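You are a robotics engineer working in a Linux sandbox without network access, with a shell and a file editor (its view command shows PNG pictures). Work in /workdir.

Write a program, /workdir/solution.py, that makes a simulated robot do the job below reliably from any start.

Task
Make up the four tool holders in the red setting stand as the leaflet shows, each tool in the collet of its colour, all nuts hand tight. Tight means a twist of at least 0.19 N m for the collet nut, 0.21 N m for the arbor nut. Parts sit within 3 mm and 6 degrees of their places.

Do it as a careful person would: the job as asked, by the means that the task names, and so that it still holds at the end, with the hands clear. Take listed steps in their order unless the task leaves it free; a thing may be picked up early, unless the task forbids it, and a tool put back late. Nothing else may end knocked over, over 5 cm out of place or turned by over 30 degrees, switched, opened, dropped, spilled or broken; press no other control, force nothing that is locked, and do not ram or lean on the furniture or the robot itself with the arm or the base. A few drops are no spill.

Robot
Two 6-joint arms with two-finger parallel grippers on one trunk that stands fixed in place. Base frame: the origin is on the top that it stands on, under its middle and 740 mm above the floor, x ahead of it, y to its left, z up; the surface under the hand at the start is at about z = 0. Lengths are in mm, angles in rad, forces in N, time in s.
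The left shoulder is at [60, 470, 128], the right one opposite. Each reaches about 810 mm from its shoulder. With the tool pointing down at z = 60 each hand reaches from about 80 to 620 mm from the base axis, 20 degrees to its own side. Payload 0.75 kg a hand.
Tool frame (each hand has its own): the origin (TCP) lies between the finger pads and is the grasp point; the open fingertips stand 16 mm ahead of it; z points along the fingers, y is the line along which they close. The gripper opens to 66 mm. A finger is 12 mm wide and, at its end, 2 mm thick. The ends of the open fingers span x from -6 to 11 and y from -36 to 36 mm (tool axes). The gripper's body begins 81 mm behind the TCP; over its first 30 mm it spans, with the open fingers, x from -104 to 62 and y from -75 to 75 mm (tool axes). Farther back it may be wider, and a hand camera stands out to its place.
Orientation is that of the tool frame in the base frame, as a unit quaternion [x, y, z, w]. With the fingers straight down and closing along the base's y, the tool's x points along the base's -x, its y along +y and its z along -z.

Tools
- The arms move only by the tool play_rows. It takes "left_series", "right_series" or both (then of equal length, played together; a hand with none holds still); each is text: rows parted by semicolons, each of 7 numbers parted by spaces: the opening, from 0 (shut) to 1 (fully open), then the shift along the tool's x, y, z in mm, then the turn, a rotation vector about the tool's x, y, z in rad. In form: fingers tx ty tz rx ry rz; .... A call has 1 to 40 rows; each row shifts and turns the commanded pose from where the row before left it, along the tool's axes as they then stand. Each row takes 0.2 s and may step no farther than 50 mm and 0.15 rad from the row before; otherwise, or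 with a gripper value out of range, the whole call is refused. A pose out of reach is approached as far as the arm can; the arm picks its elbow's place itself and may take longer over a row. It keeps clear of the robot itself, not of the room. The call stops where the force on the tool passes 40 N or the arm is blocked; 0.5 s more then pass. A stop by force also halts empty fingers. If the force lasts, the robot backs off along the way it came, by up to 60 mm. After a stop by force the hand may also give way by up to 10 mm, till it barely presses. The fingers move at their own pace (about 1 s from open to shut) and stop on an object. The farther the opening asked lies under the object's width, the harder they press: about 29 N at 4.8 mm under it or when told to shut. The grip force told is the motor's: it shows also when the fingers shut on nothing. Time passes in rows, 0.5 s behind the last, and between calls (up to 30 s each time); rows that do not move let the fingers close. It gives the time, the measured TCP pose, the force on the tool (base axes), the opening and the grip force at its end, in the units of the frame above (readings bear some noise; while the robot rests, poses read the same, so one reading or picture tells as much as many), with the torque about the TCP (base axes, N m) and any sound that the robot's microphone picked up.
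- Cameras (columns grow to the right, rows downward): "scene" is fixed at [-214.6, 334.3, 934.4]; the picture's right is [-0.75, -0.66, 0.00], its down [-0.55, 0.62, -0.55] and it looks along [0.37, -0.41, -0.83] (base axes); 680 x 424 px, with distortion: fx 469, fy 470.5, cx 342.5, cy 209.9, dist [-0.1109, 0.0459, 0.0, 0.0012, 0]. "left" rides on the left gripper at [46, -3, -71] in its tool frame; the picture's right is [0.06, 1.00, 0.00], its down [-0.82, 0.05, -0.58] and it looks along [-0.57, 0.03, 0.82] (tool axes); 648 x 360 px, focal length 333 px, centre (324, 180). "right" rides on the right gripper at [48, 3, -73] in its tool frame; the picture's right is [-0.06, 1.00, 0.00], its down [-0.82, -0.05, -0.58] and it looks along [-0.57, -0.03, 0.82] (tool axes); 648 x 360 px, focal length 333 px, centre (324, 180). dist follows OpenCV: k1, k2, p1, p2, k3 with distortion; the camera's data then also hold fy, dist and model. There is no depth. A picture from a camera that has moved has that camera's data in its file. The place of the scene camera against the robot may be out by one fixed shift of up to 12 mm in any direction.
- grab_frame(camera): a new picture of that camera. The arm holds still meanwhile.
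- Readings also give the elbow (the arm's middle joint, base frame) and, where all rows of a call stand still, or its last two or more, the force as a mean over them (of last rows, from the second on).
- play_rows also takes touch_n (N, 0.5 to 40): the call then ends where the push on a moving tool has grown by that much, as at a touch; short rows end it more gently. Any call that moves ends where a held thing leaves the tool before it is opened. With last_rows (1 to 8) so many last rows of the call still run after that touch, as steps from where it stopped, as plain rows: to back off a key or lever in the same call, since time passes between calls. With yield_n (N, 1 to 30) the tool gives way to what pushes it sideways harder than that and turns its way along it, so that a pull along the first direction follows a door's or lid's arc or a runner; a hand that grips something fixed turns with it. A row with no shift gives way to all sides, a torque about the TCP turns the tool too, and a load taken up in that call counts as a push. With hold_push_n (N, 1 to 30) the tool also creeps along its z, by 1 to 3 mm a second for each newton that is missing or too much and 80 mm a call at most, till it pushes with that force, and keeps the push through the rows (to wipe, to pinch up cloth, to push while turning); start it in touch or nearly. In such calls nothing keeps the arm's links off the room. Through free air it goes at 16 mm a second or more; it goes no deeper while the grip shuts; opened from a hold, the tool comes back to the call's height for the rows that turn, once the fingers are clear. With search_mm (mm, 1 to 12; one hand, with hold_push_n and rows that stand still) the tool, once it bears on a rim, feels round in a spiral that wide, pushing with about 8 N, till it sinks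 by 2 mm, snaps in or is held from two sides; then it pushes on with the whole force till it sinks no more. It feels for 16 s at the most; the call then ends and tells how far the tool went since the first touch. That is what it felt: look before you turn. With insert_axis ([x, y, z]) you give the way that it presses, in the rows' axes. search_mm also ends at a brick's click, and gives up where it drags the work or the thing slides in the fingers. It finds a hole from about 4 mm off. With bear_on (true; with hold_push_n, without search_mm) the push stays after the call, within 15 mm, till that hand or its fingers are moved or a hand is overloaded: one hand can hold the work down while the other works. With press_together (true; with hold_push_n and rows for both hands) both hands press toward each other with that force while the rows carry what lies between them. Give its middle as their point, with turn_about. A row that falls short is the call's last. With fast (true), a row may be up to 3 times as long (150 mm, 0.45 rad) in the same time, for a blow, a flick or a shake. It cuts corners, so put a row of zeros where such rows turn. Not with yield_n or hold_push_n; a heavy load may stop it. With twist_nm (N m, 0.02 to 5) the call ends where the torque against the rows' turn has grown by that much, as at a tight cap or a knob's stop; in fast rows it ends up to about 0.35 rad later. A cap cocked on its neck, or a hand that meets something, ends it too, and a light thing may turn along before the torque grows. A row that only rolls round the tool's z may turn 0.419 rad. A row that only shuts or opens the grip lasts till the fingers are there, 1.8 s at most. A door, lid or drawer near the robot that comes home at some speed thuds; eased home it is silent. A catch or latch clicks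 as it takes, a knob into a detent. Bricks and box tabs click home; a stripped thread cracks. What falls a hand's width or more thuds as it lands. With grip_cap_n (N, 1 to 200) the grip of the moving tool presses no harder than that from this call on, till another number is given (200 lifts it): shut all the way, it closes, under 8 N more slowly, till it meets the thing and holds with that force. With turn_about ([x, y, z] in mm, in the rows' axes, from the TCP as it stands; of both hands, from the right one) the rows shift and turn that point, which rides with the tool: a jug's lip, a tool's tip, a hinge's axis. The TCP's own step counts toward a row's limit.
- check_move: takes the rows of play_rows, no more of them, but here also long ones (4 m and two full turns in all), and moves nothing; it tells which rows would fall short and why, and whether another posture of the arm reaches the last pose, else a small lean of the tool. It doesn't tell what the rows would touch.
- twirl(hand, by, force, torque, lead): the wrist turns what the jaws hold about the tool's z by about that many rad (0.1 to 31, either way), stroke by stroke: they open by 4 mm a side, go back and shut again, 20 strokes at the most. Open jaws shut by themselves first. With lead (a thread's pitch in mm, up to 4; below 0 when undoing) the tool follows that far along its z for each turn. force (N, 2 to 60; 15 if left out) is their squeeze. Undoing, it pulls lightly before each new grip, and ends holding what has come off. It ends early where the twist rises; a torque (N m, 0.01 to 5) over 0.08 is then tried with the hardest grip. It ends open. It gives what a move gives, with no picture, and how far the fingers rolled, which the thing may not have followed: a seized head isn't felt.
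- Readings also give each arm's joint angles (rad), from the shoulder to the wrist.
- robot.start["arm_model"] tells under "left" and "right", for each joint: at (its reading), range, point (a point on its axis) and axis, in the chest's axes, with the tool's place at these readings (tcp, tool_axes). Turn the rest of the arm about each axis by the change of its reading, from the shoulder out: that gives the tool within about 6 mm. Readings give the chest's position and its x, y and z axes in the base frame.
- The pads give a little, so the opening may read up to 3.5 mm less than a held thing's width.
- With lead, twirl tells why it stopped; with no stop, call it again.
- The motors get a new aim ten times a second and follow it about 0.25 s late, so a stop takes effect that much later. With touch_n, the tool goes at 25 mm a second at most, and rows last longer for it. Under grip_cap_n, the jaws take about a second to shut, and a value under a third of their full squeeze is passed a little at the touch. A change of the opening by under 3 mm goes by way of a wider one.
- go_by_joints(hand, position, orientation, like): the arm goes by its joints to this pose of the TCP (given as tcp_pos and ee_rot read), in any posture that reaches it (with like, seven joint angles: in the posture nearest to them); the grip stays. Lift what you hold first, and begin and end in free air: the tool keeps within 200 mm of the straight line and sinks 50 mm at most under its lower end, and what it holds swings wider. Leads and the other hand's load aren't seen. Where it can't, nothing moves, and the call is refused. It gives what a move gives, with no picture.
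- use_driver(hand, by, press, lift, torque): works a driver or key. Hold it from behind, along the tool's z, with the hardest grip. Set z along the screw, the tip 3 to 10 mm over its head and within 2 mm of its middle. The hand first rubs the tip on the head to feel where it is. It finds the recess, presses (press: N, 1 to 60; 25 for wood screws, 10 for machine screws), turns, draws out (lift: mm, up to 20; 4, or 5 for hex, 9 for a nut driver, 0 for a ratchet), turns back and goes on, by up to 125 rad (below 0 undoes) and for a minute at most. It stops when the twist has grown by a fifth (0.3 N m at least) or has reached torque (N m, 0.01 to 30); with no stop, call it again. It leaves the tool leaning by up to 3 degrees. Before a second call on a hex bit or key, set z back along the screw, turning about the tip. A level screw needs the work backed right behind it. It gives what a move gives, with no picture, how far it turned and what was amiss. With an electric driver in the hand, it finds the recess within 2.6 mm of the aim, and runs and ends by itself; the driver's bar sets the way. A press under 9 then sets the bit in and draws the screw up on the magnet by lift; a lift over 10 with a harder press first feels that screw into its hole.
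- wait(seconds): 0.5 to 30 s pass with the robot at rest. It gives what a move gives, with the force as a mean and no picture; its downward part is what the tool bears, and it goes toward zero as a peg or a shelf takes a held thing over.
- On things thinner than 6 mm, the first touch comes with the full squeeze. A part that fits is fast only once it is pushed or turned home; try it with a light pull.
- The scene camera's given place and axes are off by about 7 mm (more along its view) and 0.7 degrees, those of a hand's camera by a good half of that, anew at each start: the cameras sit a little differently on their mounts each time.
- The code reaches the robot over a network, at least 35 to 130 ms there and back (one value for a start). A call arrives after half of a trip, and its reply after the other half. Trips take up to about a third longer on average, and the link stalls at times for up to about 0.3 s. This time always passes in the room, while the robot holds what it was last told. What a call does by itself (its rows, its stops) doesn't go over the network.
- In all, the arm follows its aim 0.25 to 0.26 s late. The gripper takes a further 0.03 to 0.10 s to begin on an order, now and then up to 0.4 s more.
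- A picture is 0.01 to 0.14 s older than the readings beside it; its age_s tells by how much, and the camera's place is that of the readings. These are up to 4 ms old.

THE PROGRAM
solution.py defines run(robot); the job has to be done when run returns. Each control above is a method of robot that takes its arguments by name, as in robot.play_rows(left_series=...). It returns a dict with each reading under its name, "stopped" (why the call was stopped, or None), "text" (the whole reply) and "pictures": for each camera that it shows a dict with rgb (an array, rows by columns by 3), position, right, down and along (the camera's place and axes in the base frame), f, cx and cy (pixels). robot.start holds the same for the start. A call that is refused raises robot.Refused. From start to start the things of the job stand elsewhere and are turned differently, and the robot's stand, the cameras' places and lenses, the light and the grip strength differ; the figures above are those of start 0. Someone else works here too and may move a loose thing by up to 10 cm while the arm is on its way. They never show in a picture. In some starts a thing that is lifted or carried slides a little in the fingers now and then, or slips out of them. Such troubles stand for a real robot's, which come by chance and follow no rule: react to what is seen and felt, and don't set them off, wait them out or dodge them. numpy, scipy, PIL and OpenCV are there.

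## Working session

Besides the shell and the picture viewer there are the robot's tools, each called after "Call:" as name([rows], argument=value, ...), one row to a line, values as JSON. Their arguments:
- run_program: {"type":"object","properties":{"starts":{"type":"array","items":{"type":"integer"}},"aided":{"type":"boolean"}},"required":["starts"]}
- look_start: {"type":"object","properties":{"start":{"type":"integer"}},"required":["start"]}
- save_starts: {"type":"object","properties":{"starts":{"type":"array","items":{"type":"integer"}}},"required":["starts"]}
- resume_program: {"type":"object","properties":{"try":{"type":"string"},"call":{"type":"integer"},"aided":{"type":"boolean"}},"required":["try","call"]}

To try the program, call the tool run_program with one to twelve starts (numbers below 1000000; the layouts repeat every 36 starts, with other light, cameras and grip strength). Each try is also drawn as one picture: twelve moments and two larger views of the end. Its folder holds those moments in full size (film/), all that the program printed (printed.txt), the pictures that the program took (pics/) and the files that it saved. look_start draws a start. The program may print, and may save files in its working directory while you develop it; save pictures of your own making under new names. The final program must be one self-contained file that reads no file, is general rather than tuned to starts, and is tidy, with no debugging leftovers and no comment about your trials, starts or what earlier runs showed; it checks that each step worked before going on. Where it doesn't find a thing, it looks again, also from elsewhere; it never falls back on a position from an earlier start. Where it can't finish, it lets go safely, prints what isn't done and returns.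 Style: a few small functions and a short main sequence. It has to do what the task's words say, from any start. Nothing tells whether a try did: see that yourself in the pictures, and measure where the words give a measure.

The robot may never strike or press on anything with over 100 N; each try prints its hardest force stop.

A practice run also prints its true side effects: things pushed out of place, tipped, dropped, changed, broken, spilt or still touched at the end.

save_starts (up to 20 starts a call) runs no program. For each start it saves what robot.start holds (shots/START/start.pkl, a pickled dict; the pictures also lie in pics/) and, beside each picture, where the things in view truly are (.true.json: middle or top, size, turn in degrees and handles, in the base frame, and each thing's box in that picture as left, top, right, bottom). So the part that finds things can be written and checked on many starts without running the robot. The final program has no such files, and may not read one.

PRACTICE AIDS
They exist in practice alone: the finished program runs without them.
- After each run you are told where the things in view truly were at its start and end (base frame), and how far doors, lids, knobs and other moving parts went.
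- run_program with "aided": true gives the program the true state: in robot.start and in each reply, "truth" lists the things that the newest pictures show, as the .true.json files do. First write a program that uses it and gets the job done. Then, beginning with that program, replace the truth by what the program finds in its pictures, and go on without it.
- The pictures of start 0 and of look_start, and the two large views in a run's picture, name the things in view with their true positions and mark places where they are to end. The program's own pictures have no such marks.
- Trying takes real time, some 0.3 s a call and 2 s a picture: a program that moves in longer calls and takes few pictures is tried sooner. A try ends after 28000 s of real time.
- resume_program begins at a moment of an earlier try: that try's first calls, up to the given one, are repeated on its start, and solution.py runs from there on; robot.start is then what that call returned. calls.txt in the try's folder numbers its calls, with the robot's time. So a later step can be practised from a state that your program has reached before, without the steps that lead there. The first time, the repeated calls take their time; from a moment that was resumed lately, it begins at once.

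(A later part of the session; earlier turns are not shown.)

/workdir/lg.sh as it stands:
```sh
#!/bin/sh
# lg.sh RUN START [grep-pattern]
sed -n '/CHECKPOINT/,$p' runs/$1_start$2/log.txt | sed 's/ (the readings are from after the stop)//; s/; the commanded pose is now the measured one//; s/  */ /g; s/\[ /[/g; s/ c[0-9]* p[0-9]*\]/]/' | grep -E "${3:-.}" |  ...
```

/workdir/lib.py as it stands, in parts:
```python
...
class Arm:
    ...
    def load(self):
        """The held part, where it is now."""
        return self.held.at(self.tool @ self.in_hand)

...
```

Call:
run_program(starts=[59,60,62,63,65,66,68,69,70,71], aided=true)

```text
start 59: the program ran to its end; ended at 1485 s after 1527 calls; force stops 0; side effects: none; picture: runs/032_start59/film.png
truly, at the start (base frame, mm): collet chuck middle [401.0, -15.0, 22.0], turned -12.0 degrees; yellow collet middle [191.0, -486.0, 17.0], turned 97.0 degrees; collet chuck middle [202.0, 411.0, 22.0], turned -84.0 degrees; blue collet middle [77.0, -236.0, 17.0], turned -82.0 degrees; reamer middle [453.0, -223.0, 58.0], turned -90.0 degrees; collet chuck middle [153.0, 142.0, 22.0], turned -67.0 degrees; green collet middle [429.0, 49.0, 17.0], turned -27.0 degrees; end mill middle [453.0, -295.0, 50.0], turned -90.0 degrees; brush arbor middle [373.0, 87.0, 22.0], turned 166.0 degrees; spacer sleeve middle [273.0, -187.0, 32.0], turned -167.0 degrees; deburring brush middle [250.0, -265.0, 31.0], turned -90.0 degrees; brush washer middle [405.0, -254.0, 29.0], turned -97.0 degrees; collet nut middle [333.0, -223.0, 35.0], turned -90.0 degrees; collet nut middle [338.0, -309.0, 35.0], turned -99.0 degrees; collet nut middle [333.0, -367.0, 35.0], turned -90.0 degrees; arbor nut middle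 [250.0, -397.0, 31.0], turned -90.0 degrees
truly, at the end (base frame, mm): collet chuck middle [295.0, 73.0, 77.0], turned -91.0 degrees; yellow collet middle [296.0, 158.0, 135.0], turned -31.0 degrees; drill middle [295.0, 159.0, 166.0], turned -174.0 degrees; collet chuck middle [295.0, 158.0, 77.0], turned 89.0 degrees; blue collet middle [295.0, 72.0, 135.0], turned -93.0 degrees; reamer middle [295.0, 72.0, 168.0], turned -54.0 degrees; collet chuck middle [295.0, -13.0, 77.0], turned -91.0 degrees; end mill middle [295.0, -13.0, 160.0], turned -78.0 degrees; brush arbor middle [295.0, -97.0, 91.0], turned -91.0 degrees; spacer sleeve middle [295.0, -97.0, 126.0], turned -146.0 degrees; deburring brush middle [295.0, -97.0, 141.0], turned -78.0 degrees; brush washer middle [295.0, -97.0, 152.0], turned -71.0 degrees; collet nut middle [295.0, 158.0, 142.0], turned 46.0 degrees; collet nut middle [295.0, 73.0, 142.0], turned 41.0 degrees; collet nut middle [295.0, -13.0, 142.0], turned 112.0 degrees; arbor nut middle [295.0, -97.0, 164.0], turned 101.0 degrees
Starting over: the right arm was stopped on its way
Starting over: the left arm cannot reach
Starting over: the right arm cannot reach
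All four holders are made up.

start 60: the program ran to its end; ended at 1578 s after 1504 calls; force stops 2, the hardest at 46 N; side effects: none; picture: runs/032_start60/film.png
truly, at the start (base frame, mm): collet chuck middle [284.0, 138.0, 23.0], turned -77.0 degrees; yellow collet middle [462.0, -142.0, 17.0], turned 114.0 degrees; drill middle [453.0, -467.0, 56.0], turned -90.0 degrees; collet chuck middle [314.0, 376.0, 22.0], turned 141.0 degrees; reamer middle [453.0, -323.0, 58.0], turned -90.0 degrees; collet chuck middle [442.0, 137.0, 22.0], turned 102.0 degrees; green collet middle [241.0, -573.0, 17.0], turned 36.0 degrees; end mill middle [453.0, -395.0, 50.0], turned -90.0 degrees; brush arbor middle [149.0, 194.0, 22.0], turned -31.0 degrees; spacer sleeve middle [250.0, -295.0, 32.0], turned -90.0 degrees; deburring brush middle [250.0, -365.0, 31.0], turned -90.0 degrees; brush washer middle [250.0, -438.0, 29.0], turned -90.0 degrees; collet nut middle [333.0, -323.0, 35.0], turned -90.0 degrees; collet nut middle [333.0, -395.0, 35.0], turned -90.0 degrees; collet nut middle [333.0, -467.0, 35.0], turned -90.0 degrees; arbor nut middle [280.0, -501.0, 31.0], turned 11.0 degrees
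truly, at the end (base frame, mm): collet chuck middle [295.0, 57.0, 77.0], turned -91.0 degrees; yellow collet middle [295.0, 57.0, 135.0], turned -148.0 degrees; drill middle [295.0, 56.0, 166.0], turned -25.0 degrees; collet chuck middle [295.0, -27.0, 77.0], turned -91.0 degrees; blue collet middle [295.0, -27.0, 135.0], turned 9.0 degrees; reamer middle [295.0, -27.0, 168.0], turned -76.0 degrees; collet chuck middle [295.0, -112.0, 77.0], turned -91.0 degrees; green collet middle [295.0, -112.0, 135.0], turned 123.0 degrees; end mill middle [296.0, -112.0, 160.0], turned -50.0 degrees; brush arbor middle [295.0, -197.0, 91.0], turned -91.0 degrees; spacer sleeve middle [295.0, -197.0, 126.0], turned -145.0 degrees; deburring brush middle [295.0, -197.0, 141.0], turned -70.0 degrees; brush washer middle [295.0, -197.0, 152.0], turned -48.0 degrees; collet nut middle [295.0, 57.0, 142.0], turned 80.0 degrees; collet nut middle [295.0, -27.0, 142.0], turned 107.0 degrees; collet nut middle [295.0, -112.0, 142.0], turned 96.0 degrees
Starting over: the chuck cannot be given as it is held
Putting down: the left hand was stopped
Putting down: the left hand was stopped
All four holders are made up.

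start 62: the program ran to its end; ended at 1598 s after 1590 calls; force stops 0; side effects: ts collet2 on the floor; picture: runs/032_start62/film.png
truly, at the start (base frame, mm): collet chuck middle [140.0, 319.0, 22.0], turned 42.0 degrees; yellow collet middle [389.0, -240.0, 17.0], turned -10.0 degrees; drill middle [459.0, -565.0, 56.0], turned -86.0 degrees; collet chuck middle [207.0, -101.0, 22.0], turned 6.0 degrees; blue collet middle [299.0, -721.0, 17.0], turned 55.0 degrees; reamer middle [450.0, -421.0, 58.0], turned -86.0 degrees; collet chuck middle [136.0, 135.0, 22.0], turned -61.0 degrees; green collet middle [162.0, -333.0, 17.0], turned -3.0 degrees; end mill middle [455.0, -493.0, 50.0], turned -86.0 degrees; brush arbor middle [365.0, 121.0, 22.0], turned -167.0 degrees; spacer sleeve middle [373.0, -407.0, 32.0], turned -91.0 degrees; deburring brush middle [250.0, -477.0, 31.0], turned -86.0 degrees; brush washer middle [255.0, -549.0, 29.0], turned -86.0 degrees; collet nut middle [402.0, -484.0, 35.0], turned -25.0 degrees; collet nut middle [335.0, -501.0, 35.0], turned -86.0 degrees; collet nut middle [364.0, -565.0, 35.0], turned 45.0 degrees
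truly, at the end (base frame, mm): collet chuck middle [295.0, -127.0, 77.0], turned 89.0 degrees; yellow collet middle [294.0, -43.0, 135.0], turned 20.0 degrees; drill middle [459.0, -565.0, 56.0], turned -86.0 degrees; collet chuck middle [295.0, -212.0, 77.0], turned -90.0 degrees; blue collet middle [295.0, -127.0, 135.0], turned 152.0 degrees; reamer middle [450.0, -421.0, 58.0], turned -86.0 degrees; collet chuck middle [295.0, -43.0, 77.0], turned -90.0 degrees; end mill middle [455.0, -493.0, 50.0], turned -86.0 degrees; brush arbor middle [295.0, -297.0, 91.0], turned 89.0 degrees; spacer sleeve middle [373.0, -407.0, 32.0], turned -91.0 degrees; deburring brush middle [250.0, -477.0, 31.0], turned -86.0 degrees; brush washer middle [255.0, -549.0, 29.0], turned -86.0 degrees; collet nut middle [402.0, -484.0, 35.0], turned -25.0 degrees; collet nut middle [335.0, -501.0, 35.0], turned -86.0 degrees; collet nut middle [364.0, -565.0, 35.0], turned 45.0 degrees; arbor nut middle [259.0, -608.0, 31.0], turned -86.0 degrees
Starting over: the left hand was stopped
Starting over: the green collet was not where it had been
Starting over: there is no free way for the right arm
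Starting over: the right hand was stopped
Starting over: the right hand was stopped
Starting over: the right arm was stopped on its way
The green collet is not to be found.
Not done: green collet at T6, drill at T4, reamer at T5, end mill at T6, collet nut at T4, collet nut at T5, collet nut at T6, spacer at T7, brush at T7, washer at T7, arbor nut at T7

start 63: the program ran to its end; ended at 1421 s after 1330 calls; force stops 0; side effects: none; picture: runs/032_start63/film.png
truly, at the start (base frame, mm): collet chuck middle [46.0, 194.0, 23.0], turned 37.0 degrees; yellow collet middle [342.0, -639.0, 17.0], turned 13.0 degrees; drill middle [453.0, -567.0, 56.0], turned -90.0 degrees; collet chuck middle [50.0, 113.0, 22.0], turned -67.0 degrees; blue collet middle [648.0, -503.0, 17.0], turned -156.0 degrees; reamer middle [453.0, -423.0, 58.0], turned -90.0 degrees; collet chuck middle [374.0, -37.0, 22.0], turned -57.0 degrees; green collet middle [97.0, -273.0, 17.0], turned 30.0 degrees; end mill middle [453.0, -495.0, 50.0], turned -90.0 degrees; brush arbor middle [113.0, -151.0, 23.0], turned 151.0 degrees; spacer sleeve middle [250.0, -395.0, 32.0], turned -90.0 degrees; deburring brush middle [250.0, -465.0, 31.0], turned -90.0 degrees; brush washer middle [397.0, -534.0, 29.0], turned 27.0 degrees; collet nut middle [333.0, -423.0, 35.0], turned -90.0 degrees; collet nut middle [333.0, -495.0, 35.0], turned -90.0 degrees; collet nut middle [333.0, -567.0, 35.0], turned -90.0 degrees
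truly, at the end (base frame, mm): collet chuck middle [295.0, -43.0, 77.0], turned -91.0 degrees; drill middle [295.0, -43.0, 166.0], turned -17.0 degrees; collet chuck middle [295.0, -127.0, 77.0], turned -91.0 degrees; blue collet middle [295.0, -127.0, 135.0], turned 14.0 degrees; reamer middle [295.0, -127.0, 168.0], turned -84.0 degrees; collet chuck middle [295.0, -212.0, 77.0], turned 89.0 degrees; green collet middle [295.0, -212.0, 135.0], turned -2.0 degrees; end mill middle [294.0, -212.0, 160.0], turned -36.0 degrees; brush arbor middle [295.0, -297.0, 91.0], turned 89.0 degrees; deburring brush middle [295.0, -297.0, 141.0], turned -57.0 degrees; brush washer middle [295.0, -297.0, 152.0], turned 66.0 degrees; collet nut middle [295.0, -43.0, 142.0], turned 104.0 degrees; collet nut middle [295.0, -127.0, 142.0], turned 97.0 degrees; collet nut middle [295.0, -212.0, 142.0], turned -177.0 degrees; arbor nut middle [295.0, -297.0, 164.0], turned 168.0 degrees; collet board middle [345.0, -495.0, 12.0], turned -90.0 degrees
Starting over: the right arm was stopped on its way
All four holders are made up.

start 65: the program ran to its end; ended at 1631 s after 1518 calls; force stops 0; side effects: none; picture: runs/032_start65/film.png
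truly, at the start (base frame, mm): collet chuck middle [387.0, 278.0, 22.0], turned -140.0 degrees; yellow collet middle [383.0, -179.0, 17.0], turned 36.0 degrees; drill middle [453.0, -467.0, 56.0], turned -90.0 degrees; collet chuck middle [240.0, 328.0, 73.0], turned -85.0 degrees; blue collet middle [370.0, -558.0, 17.0], turned 134.0 degrees; reamer middle [453.0, -323.0, 58.0], turned -90.0 degrees; collet chuck middle [96.0, 330.0, 22.0], turned -161.0 degrees; green collet middle [400.0, -56.0, 17.0], turned 169.0 degrees; end mill middle [453.0, -395.0, 50.0], turned -90.0 degrees; brush arbor middle [144.0, 237.0, 22.0], turned 101.0 degrees; spacer sleeve middle [230.0, -299.0, 32.0], turned -9.0 degrees; deburring brush middle [250.0, -365.0, 31.0], turned -90.0 degrees; brush washer middle [250.0, -438.0, 29.0], turned -90.0 degrees; collet nut middle [333.0, -323.0, 35.0], turned -90.0 degrees; collet nut middle [339.0, -467.0, 35.0], turned 100.0 degrees; collet nut middle [402.0, -371.0, 35.0], turned -74.0 degrees
truly, at the end (base frame, mm): collet chuck middle [295.0, -28.0, 77.0], turned -91.0 degrees; yellow collet middle [295.0, 57.0, 135.0], turned -158.0 degrees; drill middle [295.0, 57.0, 166.0], turned -22.0 degrees; collet chuck middle [295.0, -113.0, 77.0], turned -91.0 degrees; blue collet middle [295.0, -28.0, 135.0], turned -113.0 degrees; reamer middle [295.0, -28.0, 168.0], turned -80.0 degrees; collet chuck middle [295.0, 57.0, 77.0], turned -91.0 degrees; green collet middle [295.0, -113.0, 135.0], turned -169.0 degrees; end mill middle [295.0, -113.0, 160.0], turned -123.0 degrees; brush arbor middle [295.0, -197.0, 91.0], turned 89.0 degrees; spacer sleeve middle [295.0, -197.0, 126.0], turned -35.0 degrees; deburring brush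 middle [295.0, -197.0, 141.0], turned -71.0 degrees; brush washer middle [295.0, -197.0, 152.0], turned -64.0 degrees; collet nut middle [295.0, -28.0, 142.0], turned 72.0 degrees; collet nut middle [295.0, 57.0, 142.0], turned -55.0 degrees; collet nut middle [295.0, -113.0, 142.0], turned 50.0 degrees
Starting over: the right hand was stopped
All four holders are made up.

start 66: the program ran to its end; ended at 1803 s after 1594 calls; force stops 0; side effects: none; picture: runs/032_start66/film.png
truly, at the start (base frame, mm): collet chuck middle [104.0, 92.0, 23.0], turned 13.0 degrees; yellow collet middle [186.0, -232.0, 17.0], turned 156.0 degrees; drill middle [453.0, -467.0, 56.0], turned -90.0 degrees; collet chuck middle [207.0, 141.0, 22.0], turned 31.0 degrees; blue collet middle [217.0, -569.0, 17.0], turned 76.0 degrees; reamer middle [453.0, -323.0, 58.0], turned -90.0 degrees; collet chuck middle [185.0, 46.0, 22.0], turned 61.0 degrees; green collet middle [561.0, -441.0, 17.0], turned -175.0 degrees; end mill middle [453.0, -395.0, 50.0], turned -90.0 degrees; brush arbor middle [173.0, 299.0, 22.0], turned 102.0 degrees; spacer sleeve middle [250.0, -295.0, 32.0], turned -90.0 degrees; deburring brush middle [237.0, -356.0, 31.0], turned 7.0 degrees; brush washer middle [250.0, -438.0, 29.0], turned -90.0 degrees; collet nut middle [332.0, -302.0, 35.0], turned 162.0 degrees; collet nut middle [333.0, -395.0, 35.0], turned -90.0 degrees; collet nut middle [376.0, -461.0, 35.0], turned -55.0 degrees
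truly, at the end (base frame, mm): collet chuck middle [295.0, 57.0, 77.0], turned 89.0 degrees; yellow collet middle [295.0, 57.0, 135.0], turned 161.0 degrees; drill middle [295.0, 57.0, 166.0], turned -20.0 degrees; collet chuck middle [295.0, -27.0, 77.0], turned 89.0 degrees; blue collet middle [295.0, -27.0, 135.0], turned 151.0 degrees; reamer middle [296.0, -27.0, 168.0], turned -56.0 degrees; collet chuck middle [295.0, -113.0, 77.0], turned -91.0 degrees; green collet middle [295.0, -113.0, 135.0], turned -131.0 degrees; end mill middle [295.0, -113.0, 160.0], turned -42.0 degrees; brush arbor middle [295.0, -197.0, 91.0], turned 89.0 degrees; deburring brush middle [295.0, -197.0, 141.0], turned 28.0 degrees; brush washer middle [295.0, -197.0, 152.0], turned -78.0 degrees; collet nut middle [295.0, -113.0, 142.0], turned -79.0 degrees; collet nut middle [295.0, 57.0, 142.0], turned -42.0 degrees; collet nut middle [295.0, -27.0, 142.0], turned -122.0 degrees; arbor nut middle [295.0, -197.0, 164.0], turned 125.0 degrees
Starting over: the arbor was not where it had been
Starting over: the green collet has slipped out
All four holders are made up.

start 68: the program ran to its end; ended at 1905 s after 9847 calls; force stops 1, the hardest at 47 N; side effects: none; picture: runs/032_start68/film.png
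truly, at the start (base frame, mm): collet chuck middle [96.0, 233.0, 23.0], turned 163.0 degrees; yellow collet middle [179.0, 23.0, 17.0], turned -1.0 degrees; drill middle [350.0, -337.0, 56.0], turned -104.0 degrees; collet chuck middle [396.0, 201.0, 22.0], turned -151.0 degrees; blue collet middle [458.0, -86.0, 17.0], turned -177.0 degrees; reamer middle [386.0, -198.0, 58.0], turned -104.0 degrees; collet chuck middle [414.0, 299.0, 22.0], turned -156.0 degrees; green collet middle [524.0, -168.0, 17.0], turned -78.0 degrees; end mill middle [368.0, -267.0, 50.0], turned -104.0 degrees; brush arbor middle [406.0, 586.0, 22.0], turned 116.0 degrees; spacer sleeve middle [196.0, -120.0, 32.0], turned -104.0 degrees; deburring brush middle [178.0, -188.0, 31.0], turned -104.0 degrees; brush washer middle [160.0, -259.0, 29.0], turned -104.0 degrees; collet nut middle [289.0, -147.0, 35.0], turned 27.0 degrees; collet nut middle [264.0, -237.0, 35.0], turned 110.0 degrees; collet nut middle [234.0, -307.0, 35.0], turned -104.0 degrees
truly, at the end (base frame, mm): collet chuck middle [295.0, 88.0, 77.0], turned -91.0 degrees; yellow collet middle [286.0, 43.0, 23.0], turned -33.0 degrees; drill middle [350.0, -337.0, 56.0], turned -104.0 degrees; collet chuck middle [295.0, 258.0, 77.0], turned -90.0 degrees; blue collet middle [458.0, -86.0, 17.0], turned -177.0 degrees; reamer middle [386.0, -198.0, 58.0], turned -104.0 degrees; collet chuck middle [295.0, 173.0, 77.0], turned 89.0 degrees; green collet middle [524.0, -168.0, 17.0], turned -78.0 degrees; end mill middle [368.0, -267.0, 50.0], turned -104.0 degrees; brush arbor middle [295.0, 3.0, 91.0], turned -91.0 degrees; spacer sleeve middle [196.0, -120.0, 32.0], turned -104.0 degrees; deburring brush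 middle [178.0, -188.0, 31.0], turned -104.0 degrees; brush washer middle [160.0, -259.0, 29.0], turned -104.0 degrees; collet nut middle [289.0, -147.0, 35.0], turned 27.0 degrees; collet nut middle [264.0, -237.0, 35.0], turned 110.0 degrees; collet nut middle [234.0, -307.0, 35.0], turned -104.0 degrees
Starting over: the left hand was stopped
Starting over: the left arm was stopped on its way
The yellow collet is not to be found.
Starting over: there is no free way for the left arm
Not done: yellow collet at T4, blue collet at T5, green collet at T6, drill at T4, reamer at T5, end mill at T6, collet nut at T4, collet nut at T5, collet nut at T6, spacer at T7, brush at T7, washer at T7, arbor nut at T7

start 69: the program ran to its end; ended at 1546 s after 1699 calls; force stops 0; side effects: none; picture: runs/032_start69/film.png
truly, at the start (base frame, mm): collet chuck middle [286.0, 456.0, 22.0], turned 178.0 degrees; yellow collet middle [404.0, -63.0, 17.0], turned -6.0 degrees; drill middle [418.0, -360.0, 56.0], turned -90.0 degrees; collet chuck middle [273.0, 347.0, 22.0], turned 151.0 degrees; blue collet middle [305.0, -505.0, 17.0], turned -143.0 degrees; reamer middle [418.0, -216.0, 58.0], turned -90.0 degrees; collet chuck middle [164.0, 216.0, 20.0], turned -41.0 degrees; green collet middle [529.0, -383.0, 17.0], turned 121.0 degrees; end mill middle [418.0, -288.0, 50.0], turned -90.0 degrees; brush arbor middle [371.0, 198.0, 22.0], turned 33.0 degrees; spacer sleeve middle [215.0, -188.0, 32.0], turned -90.0 degrees; deburring brush middle [215.0, -258.0, 31.0], turned -90.0 degrees; brush washer middle [215.0, -331.0, 29.0], turned -90.0 degrees; collet nut middle [298.0, -216.0, 35.0], turned -90.0 degrees; collet nut middle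 [352.0, -286.0, 35.0], turned 75.0 degrees; collet nut middle [298.0, -360.0, 35.0], turned -90.0 degrees
truly, at the end (base frame, mm): collet chuck middle [295.0, 158.0, 77.0], turned 89.0 degrees; drill middle [295.0, 157.0, 166.0], turned 179.0 degrees; collet chuck middle [295.0, 72.0, 77.0], turned -91.0 degrees; blue collet middle [295.0, 72.0, 135.0], turned -59.0 degrees; reamer middle [295.0, 72.0, 168.0], turned -60.0 degrees; collet chuck middle [295.0, -12.0, 77.0], turned -91.0 degrees; end mill middle [295.0, -12.0, 160.0], turned -50.0 degrees; brush arbor middle [295.0, -98.0, 91.0], turned -91.0 degrees; spacer sleeve middle [295.0, -98.0, 126.0], turned -130.0 degrees; deburring brush middle [295.0, -98.0, 141.0], turned -115.0 degrees; brush washer middle [295.0, -98.0, 152.0], turned -105.0 degrees; collet nut middle [295.0, -12.0, 142.0], turned 176.0 degrees; collet nut middle [295.0, 72.0, 142.0], turned 89.0 degrees; collet nut middle [295.0, 158.0, 142.0], turned -77.0 degrees; arbor nut middle [295.0, -98.0, 164.0], turned 94.0 degrees; holder carrier middle [406.0, 394.0, 40.0], turned -60.0 degrees
Starting over: the right hand was stopped
Starting over: the left hand was stopped
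All four holders are made up.

start 70: the program ran to its end; ended at 1520 s after 1516 calls; force stops 0; side effects: none; picture: runs/032_start70/film.png
truly, at the start (base frame, mm): collet chuck middle [436.0, 141.0, 22.0], turned -30.0 degrees; yellow collet middle [131.0, 70.0, 17.0], turned -30.0 degrees; drill middle [448.0, -273.0, 56.0], turned -89.0 degrees; collet chuck middle [442.0, 308.0, 22.0], turned 126.0 degrees; blue collet middle [68.0, -347.0, 17.0], turned -23.0 degrees; reamer middle [446.0, -129.0, 58.0], turned -89.0 degrees; collet chuck middle [167.0, 67.0, 22.0], turned 105.0 degrees; green collet middle [140.0, 22.0, 17.0], turned 27.0 degrees; end mill middle [447.0, -201.0, 50.0], turned -89.0 degrees; brush arbor middle [395.0, 228.0, 22.0], turned 172.0 degrees; spacer sleeve middle [243.0, -103.0, 32.0], turned -89.0 degrees; brush washer middle [245.0, -246.0, 29.0], turned -89.0 degrees; collet nut middle [326.0, -130.0, 35.0], turned -89.0 degrees; collet nut middle [327.0, -202.0, 35.0], turned -89.0 degrees; collet nut middle [358.0, -267.0, 35.0], turned 180.0 degrees; arbor nut middle [245.0, -305.0, 31.0], turned -89.0 degrees
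truly, at the end (base frame, mm): collet chuck middle [295.0, 173.0, 77.0], turned 89.0 degrees; yellow collet middle [295.0, 258.0, 135.0], turned 36.0 degrees; drill middle [295.0, 258.0, 166.0], turned -24.0 degrees; collet chuck middle [295.0, 87.0, 77.0], turned 89.0 degrees; blue collet middle [295.0, 173.0, 135.0], turned 126.0 degrees; reamer middle [295.0, 173.0, 168.0], turned 38.0 degrees; collet chuck middle [295.0, 258.0, 77.0], turned 89.0 degrees; green collet middle [295.0, 87.0, 135.0], turned 0.0 degrees; end mill middle [295.0, 88.0, 160.0], turned -58.0 degrees; brush arbor middle [295.0, 2.0, 91.0], turned 89.0 degrees; spacer sleeve middle [295.0, 2.0, 126.0], turned -128.0 degrees; deburring brush middle [295.0, 2.0, 141.0], turned -91.0 degrees; brush washer middle [295.0, 2.0, 152.0], turned -85.0 degrees; collet nut middle [295.0, 173.0, 142.0], turned 80.0 degrees; collet nut middle [295.0, 258.0, 142.0], turned 104.0 degrees; collet nut middle [295.0, 87.0, 142.0], turned -9.0 degrees
All four holders are made up.

start 71: the program ran to its end; ended at 1622 s after 1635 calls; force stops 0; side effects: none; picture: runs/032_start71/film.png
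truly, at the start (base frame, mm): collet chuck middle [369.0, 64.0, 23.0], turned 12.0 degrees; yellow collet middle [409.0, 53.0, 17.0], turned 48.0 degrees; drill middle [304.0, -341.0, 56.0], turned -107.0 degrees; collet chuck middle [250.0, 582.0, 22.0], turned -176.0 degrees; reamer middle [346.0, -203.0, 58.0], turned -107.0 degrees; collet chuck middle [432.0, 190.0, 22.0], turned -79.0 degrees; green collet middle [335.0, -371.0, 17.0], turned -106.0 degrees; end mill middle [325.0, -272.0, 50.0], turned -107.0 degrees; brush arbor middle [384.0, 343.0, 23.0], turned -122.0 degrees; spacer sleeve middle [160.0, -117.0, 32.0], turned -107.0 degrees; deburring brush middle [139.0, -184.0, 31.0], turned -107.0 degrees; brush washer middle [118.0, -253.0, 29.0], turned -107.0 degrees; collet nut middle [231.0, -168.0, 35.0], turned -107.0 degrees; collet nut middle [210.0, -237.0, 35.0], turned -107.0 degrees; collet nut middle [189.0, -305.0, 35.0], turned -107.0 degrees; arbor nut middle [101.0, -310.0, 31.0], turned -107.0 degrees
truly, at the end (base frame, mm): collet chuck middle [295.0, 258.0, 77.0], turned -91.0 degrees; yellow collet middle [295.0, 258.0, 135.0], turned 63.0 degrees; drill middle [295.0, 258.0, 166.0], turned 107.0 degrees; collet chuck middle [295.0, 88.0, 77.0], turned -91.0 degrees; blue collet middle [295.0, 173.0, 135.0], turned 42.0 degrees; reamer middle [295.0, 173.0, 168.0], turned 141.0 degrees; collet chuck middle [295.0, 173.0, 77.0], turned -91.0 degrees; green collet middle [295.0, 88.0, 135.0], turned 152.0 degrees; end mill middle [295.0, 87.0, 160.0], turned 88.0 degrees; brush arbor middle [295.0, 2.0, 91.0], turned 89.0 degrees; spacer sleeve middle [295.0, 2.0, 126.0], turned -125.0 degrees; deburring brush middle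 [295.0, 2.0, 141.0], turned -127.0 degrees; brush washer middle [295.0, 2.0, 152.0], turned -125.0 degrees; collet nut middle [295.0, 258.0, 142.0], turned 71.0 degrees; collet nut middle [295.0, 88.0, 142.0], turned 50.0 degrees; collet nut middle [295.0, 173.0, 142.0], turned 40.0 degrees
Starting over: the chuck cannot be given as it is held
Putting down: there is no place for the chuck
Starting over: the blue collet was not where it had been
All four holders are made up.
```

```bash
cd /workdir; cp -r src tmp/src_032; ./lg.sh 032 62 'green|TROUBLE|CALL|SHOVE|SEARCH|CHECK' 210 | grep -v "follow up" | head -80
```

```text
[202.8] CHECKPOINT survey call 161
[249.7] CALL play_rows [] stopped stopped in row 6 (left hand): the held thing left the tool | F[1.7, -1.2, 0.6] T[0.03, 0.08, -0.01] gap 0.2
[249.7] TROUBLE the left hand was stopped
[254.3] SEARCH arbor
[375.1] CALL play_rows ['twist_nm', 'hold_push_n'] stopped stopped in row 16 (right hand): the torque grew by the amount asked | F[-1.0, 0.3, -0.2] T[0.03, -0.01, -0.07] gap 35.4
[442.7] CALL play_rows ['twist_nm', 'hold_push_n'] stopped stopped in row 15 (right hand): the torque grew by the amount asked | F[-0.3, -0.9, -3.1] T[0.02, 0.01, 0.04] gap 31.5
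[524.0] CALL play_rows ['twist_nm', 'hold_push_n'] stopped stopped in row 14 (right hand): the torque grew by the amount asked | F[0.0, 1.4, -0.3] T[-0.02, 0.02, 0.06] gap 31.6
[654.6] CALL play_rows ['twist_nm', 'hold_push_n'] stopped stopped in row 26 (right hand): the torque grew by the amount asked | F[-0.3, -0.6, -4.3] T[0.12, 0.02, -0.09] gap 31.6
[732.5] look green collet pic [92] match 0.61 [-0.08 0.22 0.04] at [163.96 -334.93 0.34] [0. 0. 1.]
[732.5] TRUE green collet [162.0, -333.0, 17.0] yaw -3.0 tilt 0 [0.0, 34.0]
[732.5] PLAN green collet cost 1.3 take 0.9 from [163.98 -334.93 17.24] to [295.99 -214.01 125. ] [0. 0. 1.]
[734.0] look green collet pic [93] match 0.00 [-0.19 -0.05 -0. ] at [163.77 -334.99 0.34] [0. 0. 1.]
[735.4] look green collet pic [94] match 0.00 [-0.06 0.01 -0. ] at [163.9 -334.93 0.34] [0. 0. 1.]
[739.2] look green collet pic [95] match 0.00 [-0.02 0.01 -0. ] at [163.94 -334.93 0.34] [0. 0. 1.]
[747.2] look green collet pic [96] match 0.00 [-0.06 -0.04 0. ] at [163.9 -334.97 0.35] [0. 0. 1.]
[747.2] TRUE green collet [174.0, -387.0, 17.0] yaw -3.0 tilt 0 [0.0, 34.0]
[747.2] SEARCH green collet
[753.7] found green collet 0.58 [175.89 -389.46 17.14] [0. 0. 1.]
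[753.7] TROUBLE the green collet was not where it had been
[763.3] look green collet pic [99] match 0.54 [-0.46 -0.03 -0.17] at [175.4 -389.51 0.07] [0. 0. 1.]
[763.3] TRUE green collet [174.0, -387.0, 17.0] yaw -3.0 tilt 0 [0.0, 34.0]
[763.3] PLAN green collet cost 4.8 take 3.5 from [175.43 -389.49 16.97] to [295.99 -214.01 125. ] [0. 0. 1.]
[763.3] CHECK right hand would fall short: row 14, 15, 16 (row 14: the arm would meet the robot's body; short by 3.0 mm and 0.122 rad; no clear posture reaches the last pose from here; it does with the tool tur
[763.3] TROUBLE there is no free way for the right arm
[774.5] look green collet pic [100] match 0.52 [0.45 -0.66 -0.07] at [175.84 -390.19 -0. ] [0. 0. 1.]
[774.5] TRUE green collet [174.0, -387.0, 17.0] yaw -3.0 tilt 0 [0.0, 34.0]
[774.5] PLAN green collet cost 10.5 take 9.6 from [175.88 -390.15 16.9 ] to [295.99 -214.01 125. ] [0. 0. 1.]
[782.0] look green collet pic [101] match 0.60 [-0.44 1. 0.21] at [175.4 -389.16 0.2 ] [0. 0. 1.]
[782.0] look green collet pic [100, 101] match 0.55 [-0.4 0.97 0.41] at [175.43 -389.2 0.4 ] [0. 0. 1.]
[784.8] CHECK right hand would fall short: row 1, 2, 3 (row 1: the arm would meet the robot's body; short by 5.0 mm and 0.0 rad; another posture of the arm reaches the last pose)
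[784.8] TROUBLE the right hand was stopped
[793.2] look green collet pic [102] match 0.61 [0.32 0.91 -0.13] at [175.73 -388.32 0.27] [0. 0. 1.]
[793.2] TRUE green collet [174.0, -387.0, 17.0] yaw -3.0 tilt 0 [0.0, 34.0]
[793.2] PLAN green collet cost 13.9 take 13.5 from [175.8 -388.28 17.17] to [295.99 -214.01 125. ] [0. 0. 1.]
[798.3] look green collet pic [103] match 0.58 [-0.21 -1.15 -0.06] at [175.51 -389.46 0.21] [0.01 0. 1. ]
[798.3] look green collet pic [102, 103] match 0.60 [0.08 -1.01 -0.72] at [175.8 -389.33 -0.45] [0. 0. 1.]
[800.9] CHECK right hand would fall short: row 4 (row 4: the arm would meet the robot's body; short by 7.0 mm and 0.0 rad; no clear posture reaches the last pose from here; it does with the tool turned by [-0.2
[800.9] TROUBLE the right hand was stopped
[809.9] look green collet pic [104] match 0.59 [0.07 -0.14 -0.01] at [175.89 -389.47 -0.45] [0. 0. 1.]
[809.9] TRUE green collet [174.0, -387.0, 17.0] yaw -3.0 tilt 0 [0.0, 34.0]
[809.9] SHOVE green collet right cost 26.9 [-6.03 53.68 0. ] tool [185.97 -421.03 35.46] [-0.46 0.46 -0.76]
[828.8] TRUE green collet [182.0, -344.0, 11.0] yaw -30.0 tilt 82 [-7.0, 29.0]
[828.8] SEARCH green collet
[843.8] found green collet 0.51 [183.27 -345.34 11.3 ] [0.49 0.87 0.08]
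[854.4] look green collet pic [108] match 0.49 [0.07 -0.24 -0.04] at [174.57 -359.81 8.78] [0.52 0.84 0.15]
[854.4] TRUE green collet [182.0, -344.0, 11.0] yaw -30.0 tilt 82 [-7.0, 29.0]
[854.4] PLAN green collet cost 19.4 take 11.7 from [183.35 -345.58 11.26] to [295.99 -214.01 125. ] [0. 0. 1.]
[863.8] look green collet pic [109] match 0.60 [0.26 0.44 0.41] at [174.38 -359.25 10.45] [0.55 0.83 0.07]
[863.8] look green collet pic [108, 109] match 0.52 [0.07 0.27 0.46] at [174.32 -359.51 10.66] [0.54 0.84 0.06]
[871.4] gripped green collet right h 26 tilt 90 gap 23.4
[873.3] load green collet pic 110 share 0.61 gap 23.4 [0.03 -0.73 -0.01 -0.33 -0.21 1.05]
[873.3] TRUE green collet [184.0, -338.0, 68.0] yaw -31.0 tilt 82 [50.0, 86.0]
[877.4] CALL play_rows [] stopped stopped in row 14 (right hand): the held thing left the tool | heard: thud, thud, thud F[-0.5, 3.2, 1.0] T[0.0, -0.06, -0.06] gap 0.1
[877.4] TROUBLE the right arm was stopped on its way
[882.0] SEARCH green collet
[1034.4] SEARCH green collet
[1177.7] SEARCH green collet
[1323.5] SEARCH green collet
[1456.1] SEARCH green collet
```

```bash
cd /workdir && ./lg.sh 032 68 'yellow|TROUBLE|SHOVE|SEARCH|CHECK|stopped stopped' 230 | awk '/yellow/{f=1} f' | head -70; grep -c CHECK runs/032_start68/log.txt
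```

```text
[602.7] look yellow collet pic [83] match 0.62 [1.07 0.64 -0.23] at [170.82 22.63 -0.49] [0. 0. 1.]
[602.7] TRUE yellow collet [179.0, 23.0, 17.0] yaw -1.0 tilt 0 [0.0, 34.0]
[602.7] PLAN yellow collet cost 0.1 take 0.0 from [170.83 22.64 16.41] to [288.72 255.43 125. ] [0. 0. 1.]
[605.1] look yellow collet pic [84] match 0.67 [-0.69 -0.2 0.23] at [170.15 22.42 -0.26] [-0. 0. 1.]
[605.1] look yellow collet pic [83, 84] match 0.65 [-0.39 -0.39 0. ] at [170.43 22.23 -0.49] [0. 0. 1.]
[610.4] gripped yellow collet left h 31 tilt 0 gap 24.2
[612.3] load yellow collet pic 85 share 0.66 gap 24.2 [0.07 -0.76 0. -0.14 -0. -0.34]
[612.3] TRUE yellow collet [178.0, 20.0, 71.0] yaw -1.0 tilt 1 [54.0, 88.0]
[614.9] CALL play_rows [] stopped stopped in row 7 (left hand): the held thing left the tool | F[-1.7, 3.4, -0.4] T[0.04, -0.03, -0.07] gap 0.0
[614.9] TROUBLE the left arm was stopped on its way
[619.5] SEARCH yellow collet
[622.4] follow up yellow collet 0.27 [267.97 43.88 28. ]
[632.0] found yellow collet 0.43 [275.45 43.97 24.23] [-0.98 -0.22 0.02]
[636.2] look yellow collet pic [89] match 0.46 [0.59 -0.83 -0.88] at [292.61 46.32 22.52] [-0.98 -0.19 0.05]
[636.2] TRUE yellow collet [284.0, 45.0, 24.0] yaw -53.0 tilt 81 [5.0, 42.0]
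[636.2] SHOVE yellow collet right cost 20.4 [39.95 1.92 0. ] tool [236.24 39.34 40.5 ] [0.64 0. -0.76]
[657.1] TRUE yellow collet [312.0, 51.0, 23.0] yaw -36.0 tilt 82 [5.0, 41.0]
[657.1] SEARCH yellow collet
[686.2] follow up yellow collet 0.05 [195.74 -111.88 52. ]
[861.5] SEARCH yellow collet
[916.8] follow up yellow collet 0.16 [296.53 46.1 27.99]
[923.6] found yellow collet 0.41 [303.39 49.04 23.01] [-0.91 -0.39 0.15]
[937.4] look yellow collet pic [142] match 0.44 [-1.89 -0.82 0.37] at [317.15 54.41 21.79] [-0.93 -0.37 0.09]
[937.4] TRUE yellow collet [312.0, 51.0, 23.0] yaw -36.0 tilt 82 [5.0, 41.0]
[937.4] SHOVE yellow collet left cost 15.9 [-38.83 -9.6 0. ] tool [340.58 57.65 40.44] [-0.64 0. -0.76]
[959.9] TRUE yellow collet [286.0, 43.0, 23.0] yaw -33.0 tilt 82 [5.0, 41.0]
[959.9] SEARCH yellow collet
[967.1] follow up yellow collet 0.31 [189.82 -115.59 52.12]
[1035.7] CHECK left hand would fall short: row 11, 12, 13, 14, 15, 16, 18, 20 (row 11: joint 5 at its end (1 is at the shoulder); short by 4.0 mm and 0.07 rad; no clear posture reaches the last pose from here; it does with the too
[1035.7] follow up yellow collet 0.04 [332.24 -450.74 12.78]
[1051.9] CHECK left hand would fall short: row 9, 11, 23, 24, 25 (row 9: joint 5 at its end (1 is at the shoulder); short by 35.0 mm and 0.07 rad; another posture of the arm reaches the last pose)
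[1051.9] SEARCH yellow collet
[1174.2] CHECK left hand would fall short: row 2, 3, 4, 5, 6, 7, 8, 9, 10, 11, 12, 13, 14, 15, 16, 17, 18, 19, 20, 21, 22, 23, 24, 25, 26, 27, 28, 29, 30, 31, 32, 33, 34, 35, 36, 37, 38, 39, 40 (row 2: joint 2 at its end (1 is at 
[1174.2] SEARCH yellow collet
[1174.2] SEARCH yellow collet
[1174.2] SEARCH yellow collet
[1174.2] TROUBLE there is no free way for the left arm
4
```

```bash
cd /workdir && ./lg.sh 032 68 . 420 | tail -14; tail -3 runs/032_start68/calls.txt | cut -c1-300; grep -v check_move runs/032_start68/calls.txt | tail -12 | cut -c1-260; python - <<'EOF'
import pickle,numpy as np
np.set_printoptions(suppress=True,precision=3,linewidth=200)
M=pickle.load(open('runs/032_start68/mov.pkl','rb'))
for m in M[-6:]: print(m[0],m[1],'->',m[2][-1],'cmd',m[3],'read',m[4],'bias',m[5])
EOF
grep "green collet" runs/032_start62/held.txt | tail -4 | cut -c1-200
```

```text
[967.1] follow up yellow collet 0.31 [189.82 -115.59 52.12]
[1035.7] CALL play_rows [] stopped None | left hand out of reach, approached as far as the arm can: row 10 (row 10: the arm can't take that pose from this posture; short by 16.0 mm and 0.052 rad) F[0.5, 0.9, -2.2] T[0.06, 0.02, -0.08] gap 65.7
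[1035.7] CHECK left hand would fall short: row 11, 12, 13, 14, 15, 16, 18, 20 (row 11: joint 5 at its end (1 is at the shoulder); short by 4.0 mm and 0.07 rad; no clear posture reaches the last pose from here; it does with the tool turned by [0.105, -0.07, -0.227] rad about the base axes)
[1035.7] follow up yellow collet 0.04 [332.24 -450.74 12.78]
[1051.9] CHECK left hand would fall short: row 9, 11, 23, 24, 25 (row 9: joint 5 at its end (1 is at the shoulder); short by 35.0 mm and 0.07 rad; another posture of the arm reaches the last pose)
[1051.9] SEARCH yellow collet
[1174.2] CALL play_rows [] stopped None | left hand out of reach, approached as far as the arm can: row 9 (row 9: joint 5 at its end (1 is at the shoulder); short by 9.0 mm and 0.017 rad) F[-2.4, -7.0, -4.5] T[-0.06, 0.0, 0.06] gap 65.7
[1174.2] CHECK left hand would fall short: row 2, 3, 4, 5, 6, 7, 8, 9, 10, 11, 12, 13, 14, 15, 16, 17, 18, 19, 20, 21, 22, 23, 24, 25, 26, 27, 28, 29, 30, 31, 32, 33, 34, 35, 36, 37, 38, 39, 40 (row 2: joint 2 at its end (1 is at the shoulder); short by 28.0 mm and 0.07 rad; no clear posture reaches the last pose 
[1174.2] SEARCH yellow collet
[1174.2] SEARCH yellow collet
[1174.2] SEARCH yellow collet
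[1174.2] TROUBLE there is no free way for the left arm
[1896.2] CALL play_rows [] stopped None | left hand out of reach, approached as far as the arm can: row 2 (row 2: joint 2 at its end (1 is at the shoulder); short by 37.0 mm and 0.087 rad) F[2.4, 4.7, 2.6] T[0.07, -0.05, -0.04] gap 65.7
[1904.7] END cpu 344 rss 399
9845 1899.2 s check_move
9846 1899.3 s check_move
9847 1904.7 s play_rows
900 1025.3 s grab_frame
903 1031.5 s play_rows
904 1031.5 s grab_frame
907 1035.7 s play_rows
1010 1051.9 s play_rows
2279 1174.2 s play_rows
9840 1895.2 s play_rows
9841 1896.2 s play_rows
9842 1897.0 s play_rows
9843 1898.3 s play_rows
9844 1899.1 s go_by_joints
9847 1904.7 s play_rows
left [-0.925  0.017  1.627  0.105  1.651  2.279] -> [-0.993  0.86   0.417 -0.077  1.476  2.914] cmd [-0.997  0.855  0.395 -0.079  1.471  2.918] read [-0.99   0.838  0.469 -0.079  1.452  2.92 ] bias [-0.003  0.004 -0.065  0.001  0.017 -0.003]
left [-0.99   0.838  0.469 -0.079  1.452  2.92 ] -> [-1.681 -0.195  2.044  0.649  0.93   1.566] cmd [-1.685 -0.197  2.04   0.651  0.925  1.562] read [-1.679 -0.194  2.039  0.644  0.93   1.578] bias [-0.002 -0.01  -0.008  0.005 -0.003 -0.012]
left [-1.679 -0.194  2.039  0.644  0.93   1.578] -> [-1.395  0.132  1.755  1.125  1.177  1.756] cmd [-1.391  0.129  1.752  1.127  1.173  1.752] read [-2.393 -1.108  2.016  0.904  1.817  1.536] bias [ 0.998  1.235 -0.256  0.221 -0.642  0.212]
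left [-2.393 -1.108  2.016  0.904  1.817  1.536] -> [-1.692 -0.266  1.907  0.623  1.098  2.649] cmd [-1.688 -0.268  1.885  0.621  1.093  2.653] read [-1.511 -1.344  1.681 -0.173  1.607  2.852] bias [-0.173  1.072  0.195  0.792 -0.512 -0.195]
left [-1.511 -1.344  1.681 -0.173  1.607  2.852] -> [-1.125 -0.097  1.666  0.483  1.119  2.005] cmd [-1.121 -0.117  1.661  0.485  1.114  2.001] read [-1.796 -1.609  0.616 -0.325  2.197  2.122] bias [ 0.671  1.481  1.037  0.808 -1.081 -0.117]
left [-1.904 -1.745  0.782 -0.312  2.075  2.182] -> [ 0.    -0.544  1.444  0.036  1.74   1.475] cmd [ 0.004 -0.544  1.442  0.038  1.735  1.471] read [-0.023 -0.552  1.454  0.052  1.733  1.468] bias [ 0.023  0.003 -0.016 -0.012  0.     0.003]
[ 877.4 c818] play_rows green collet [ 106.6 -226.9  166.1] 67.0 true ([-473.0, 69.0, -713.0], 82) gap 0.1 F [-0.5, 3.2, 1.0]
[ 878.4 c819] play_rows green collet [ 106.2 -227.   166.5] 67.2 true ([-514.0, 181.0, -728.0], 81) gap 0.1 F [-0.3, 2.7, 0.2]
[ 879.2 c820] play_rows green collet [ 106.2 -227.   166.5] 67.2 true ([-513.0, 182.0, -728.0], 81) gap 0.1 F [0.7, 2.2, 0.4]
[ 880.1 c821] play_rows green collet [ 106.2 -227.2  166.5] 67.2 true ([-513.0, 182.0, -728.0], 81) gap 12.0 F [-0.4, 1.8, 0.2]
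```

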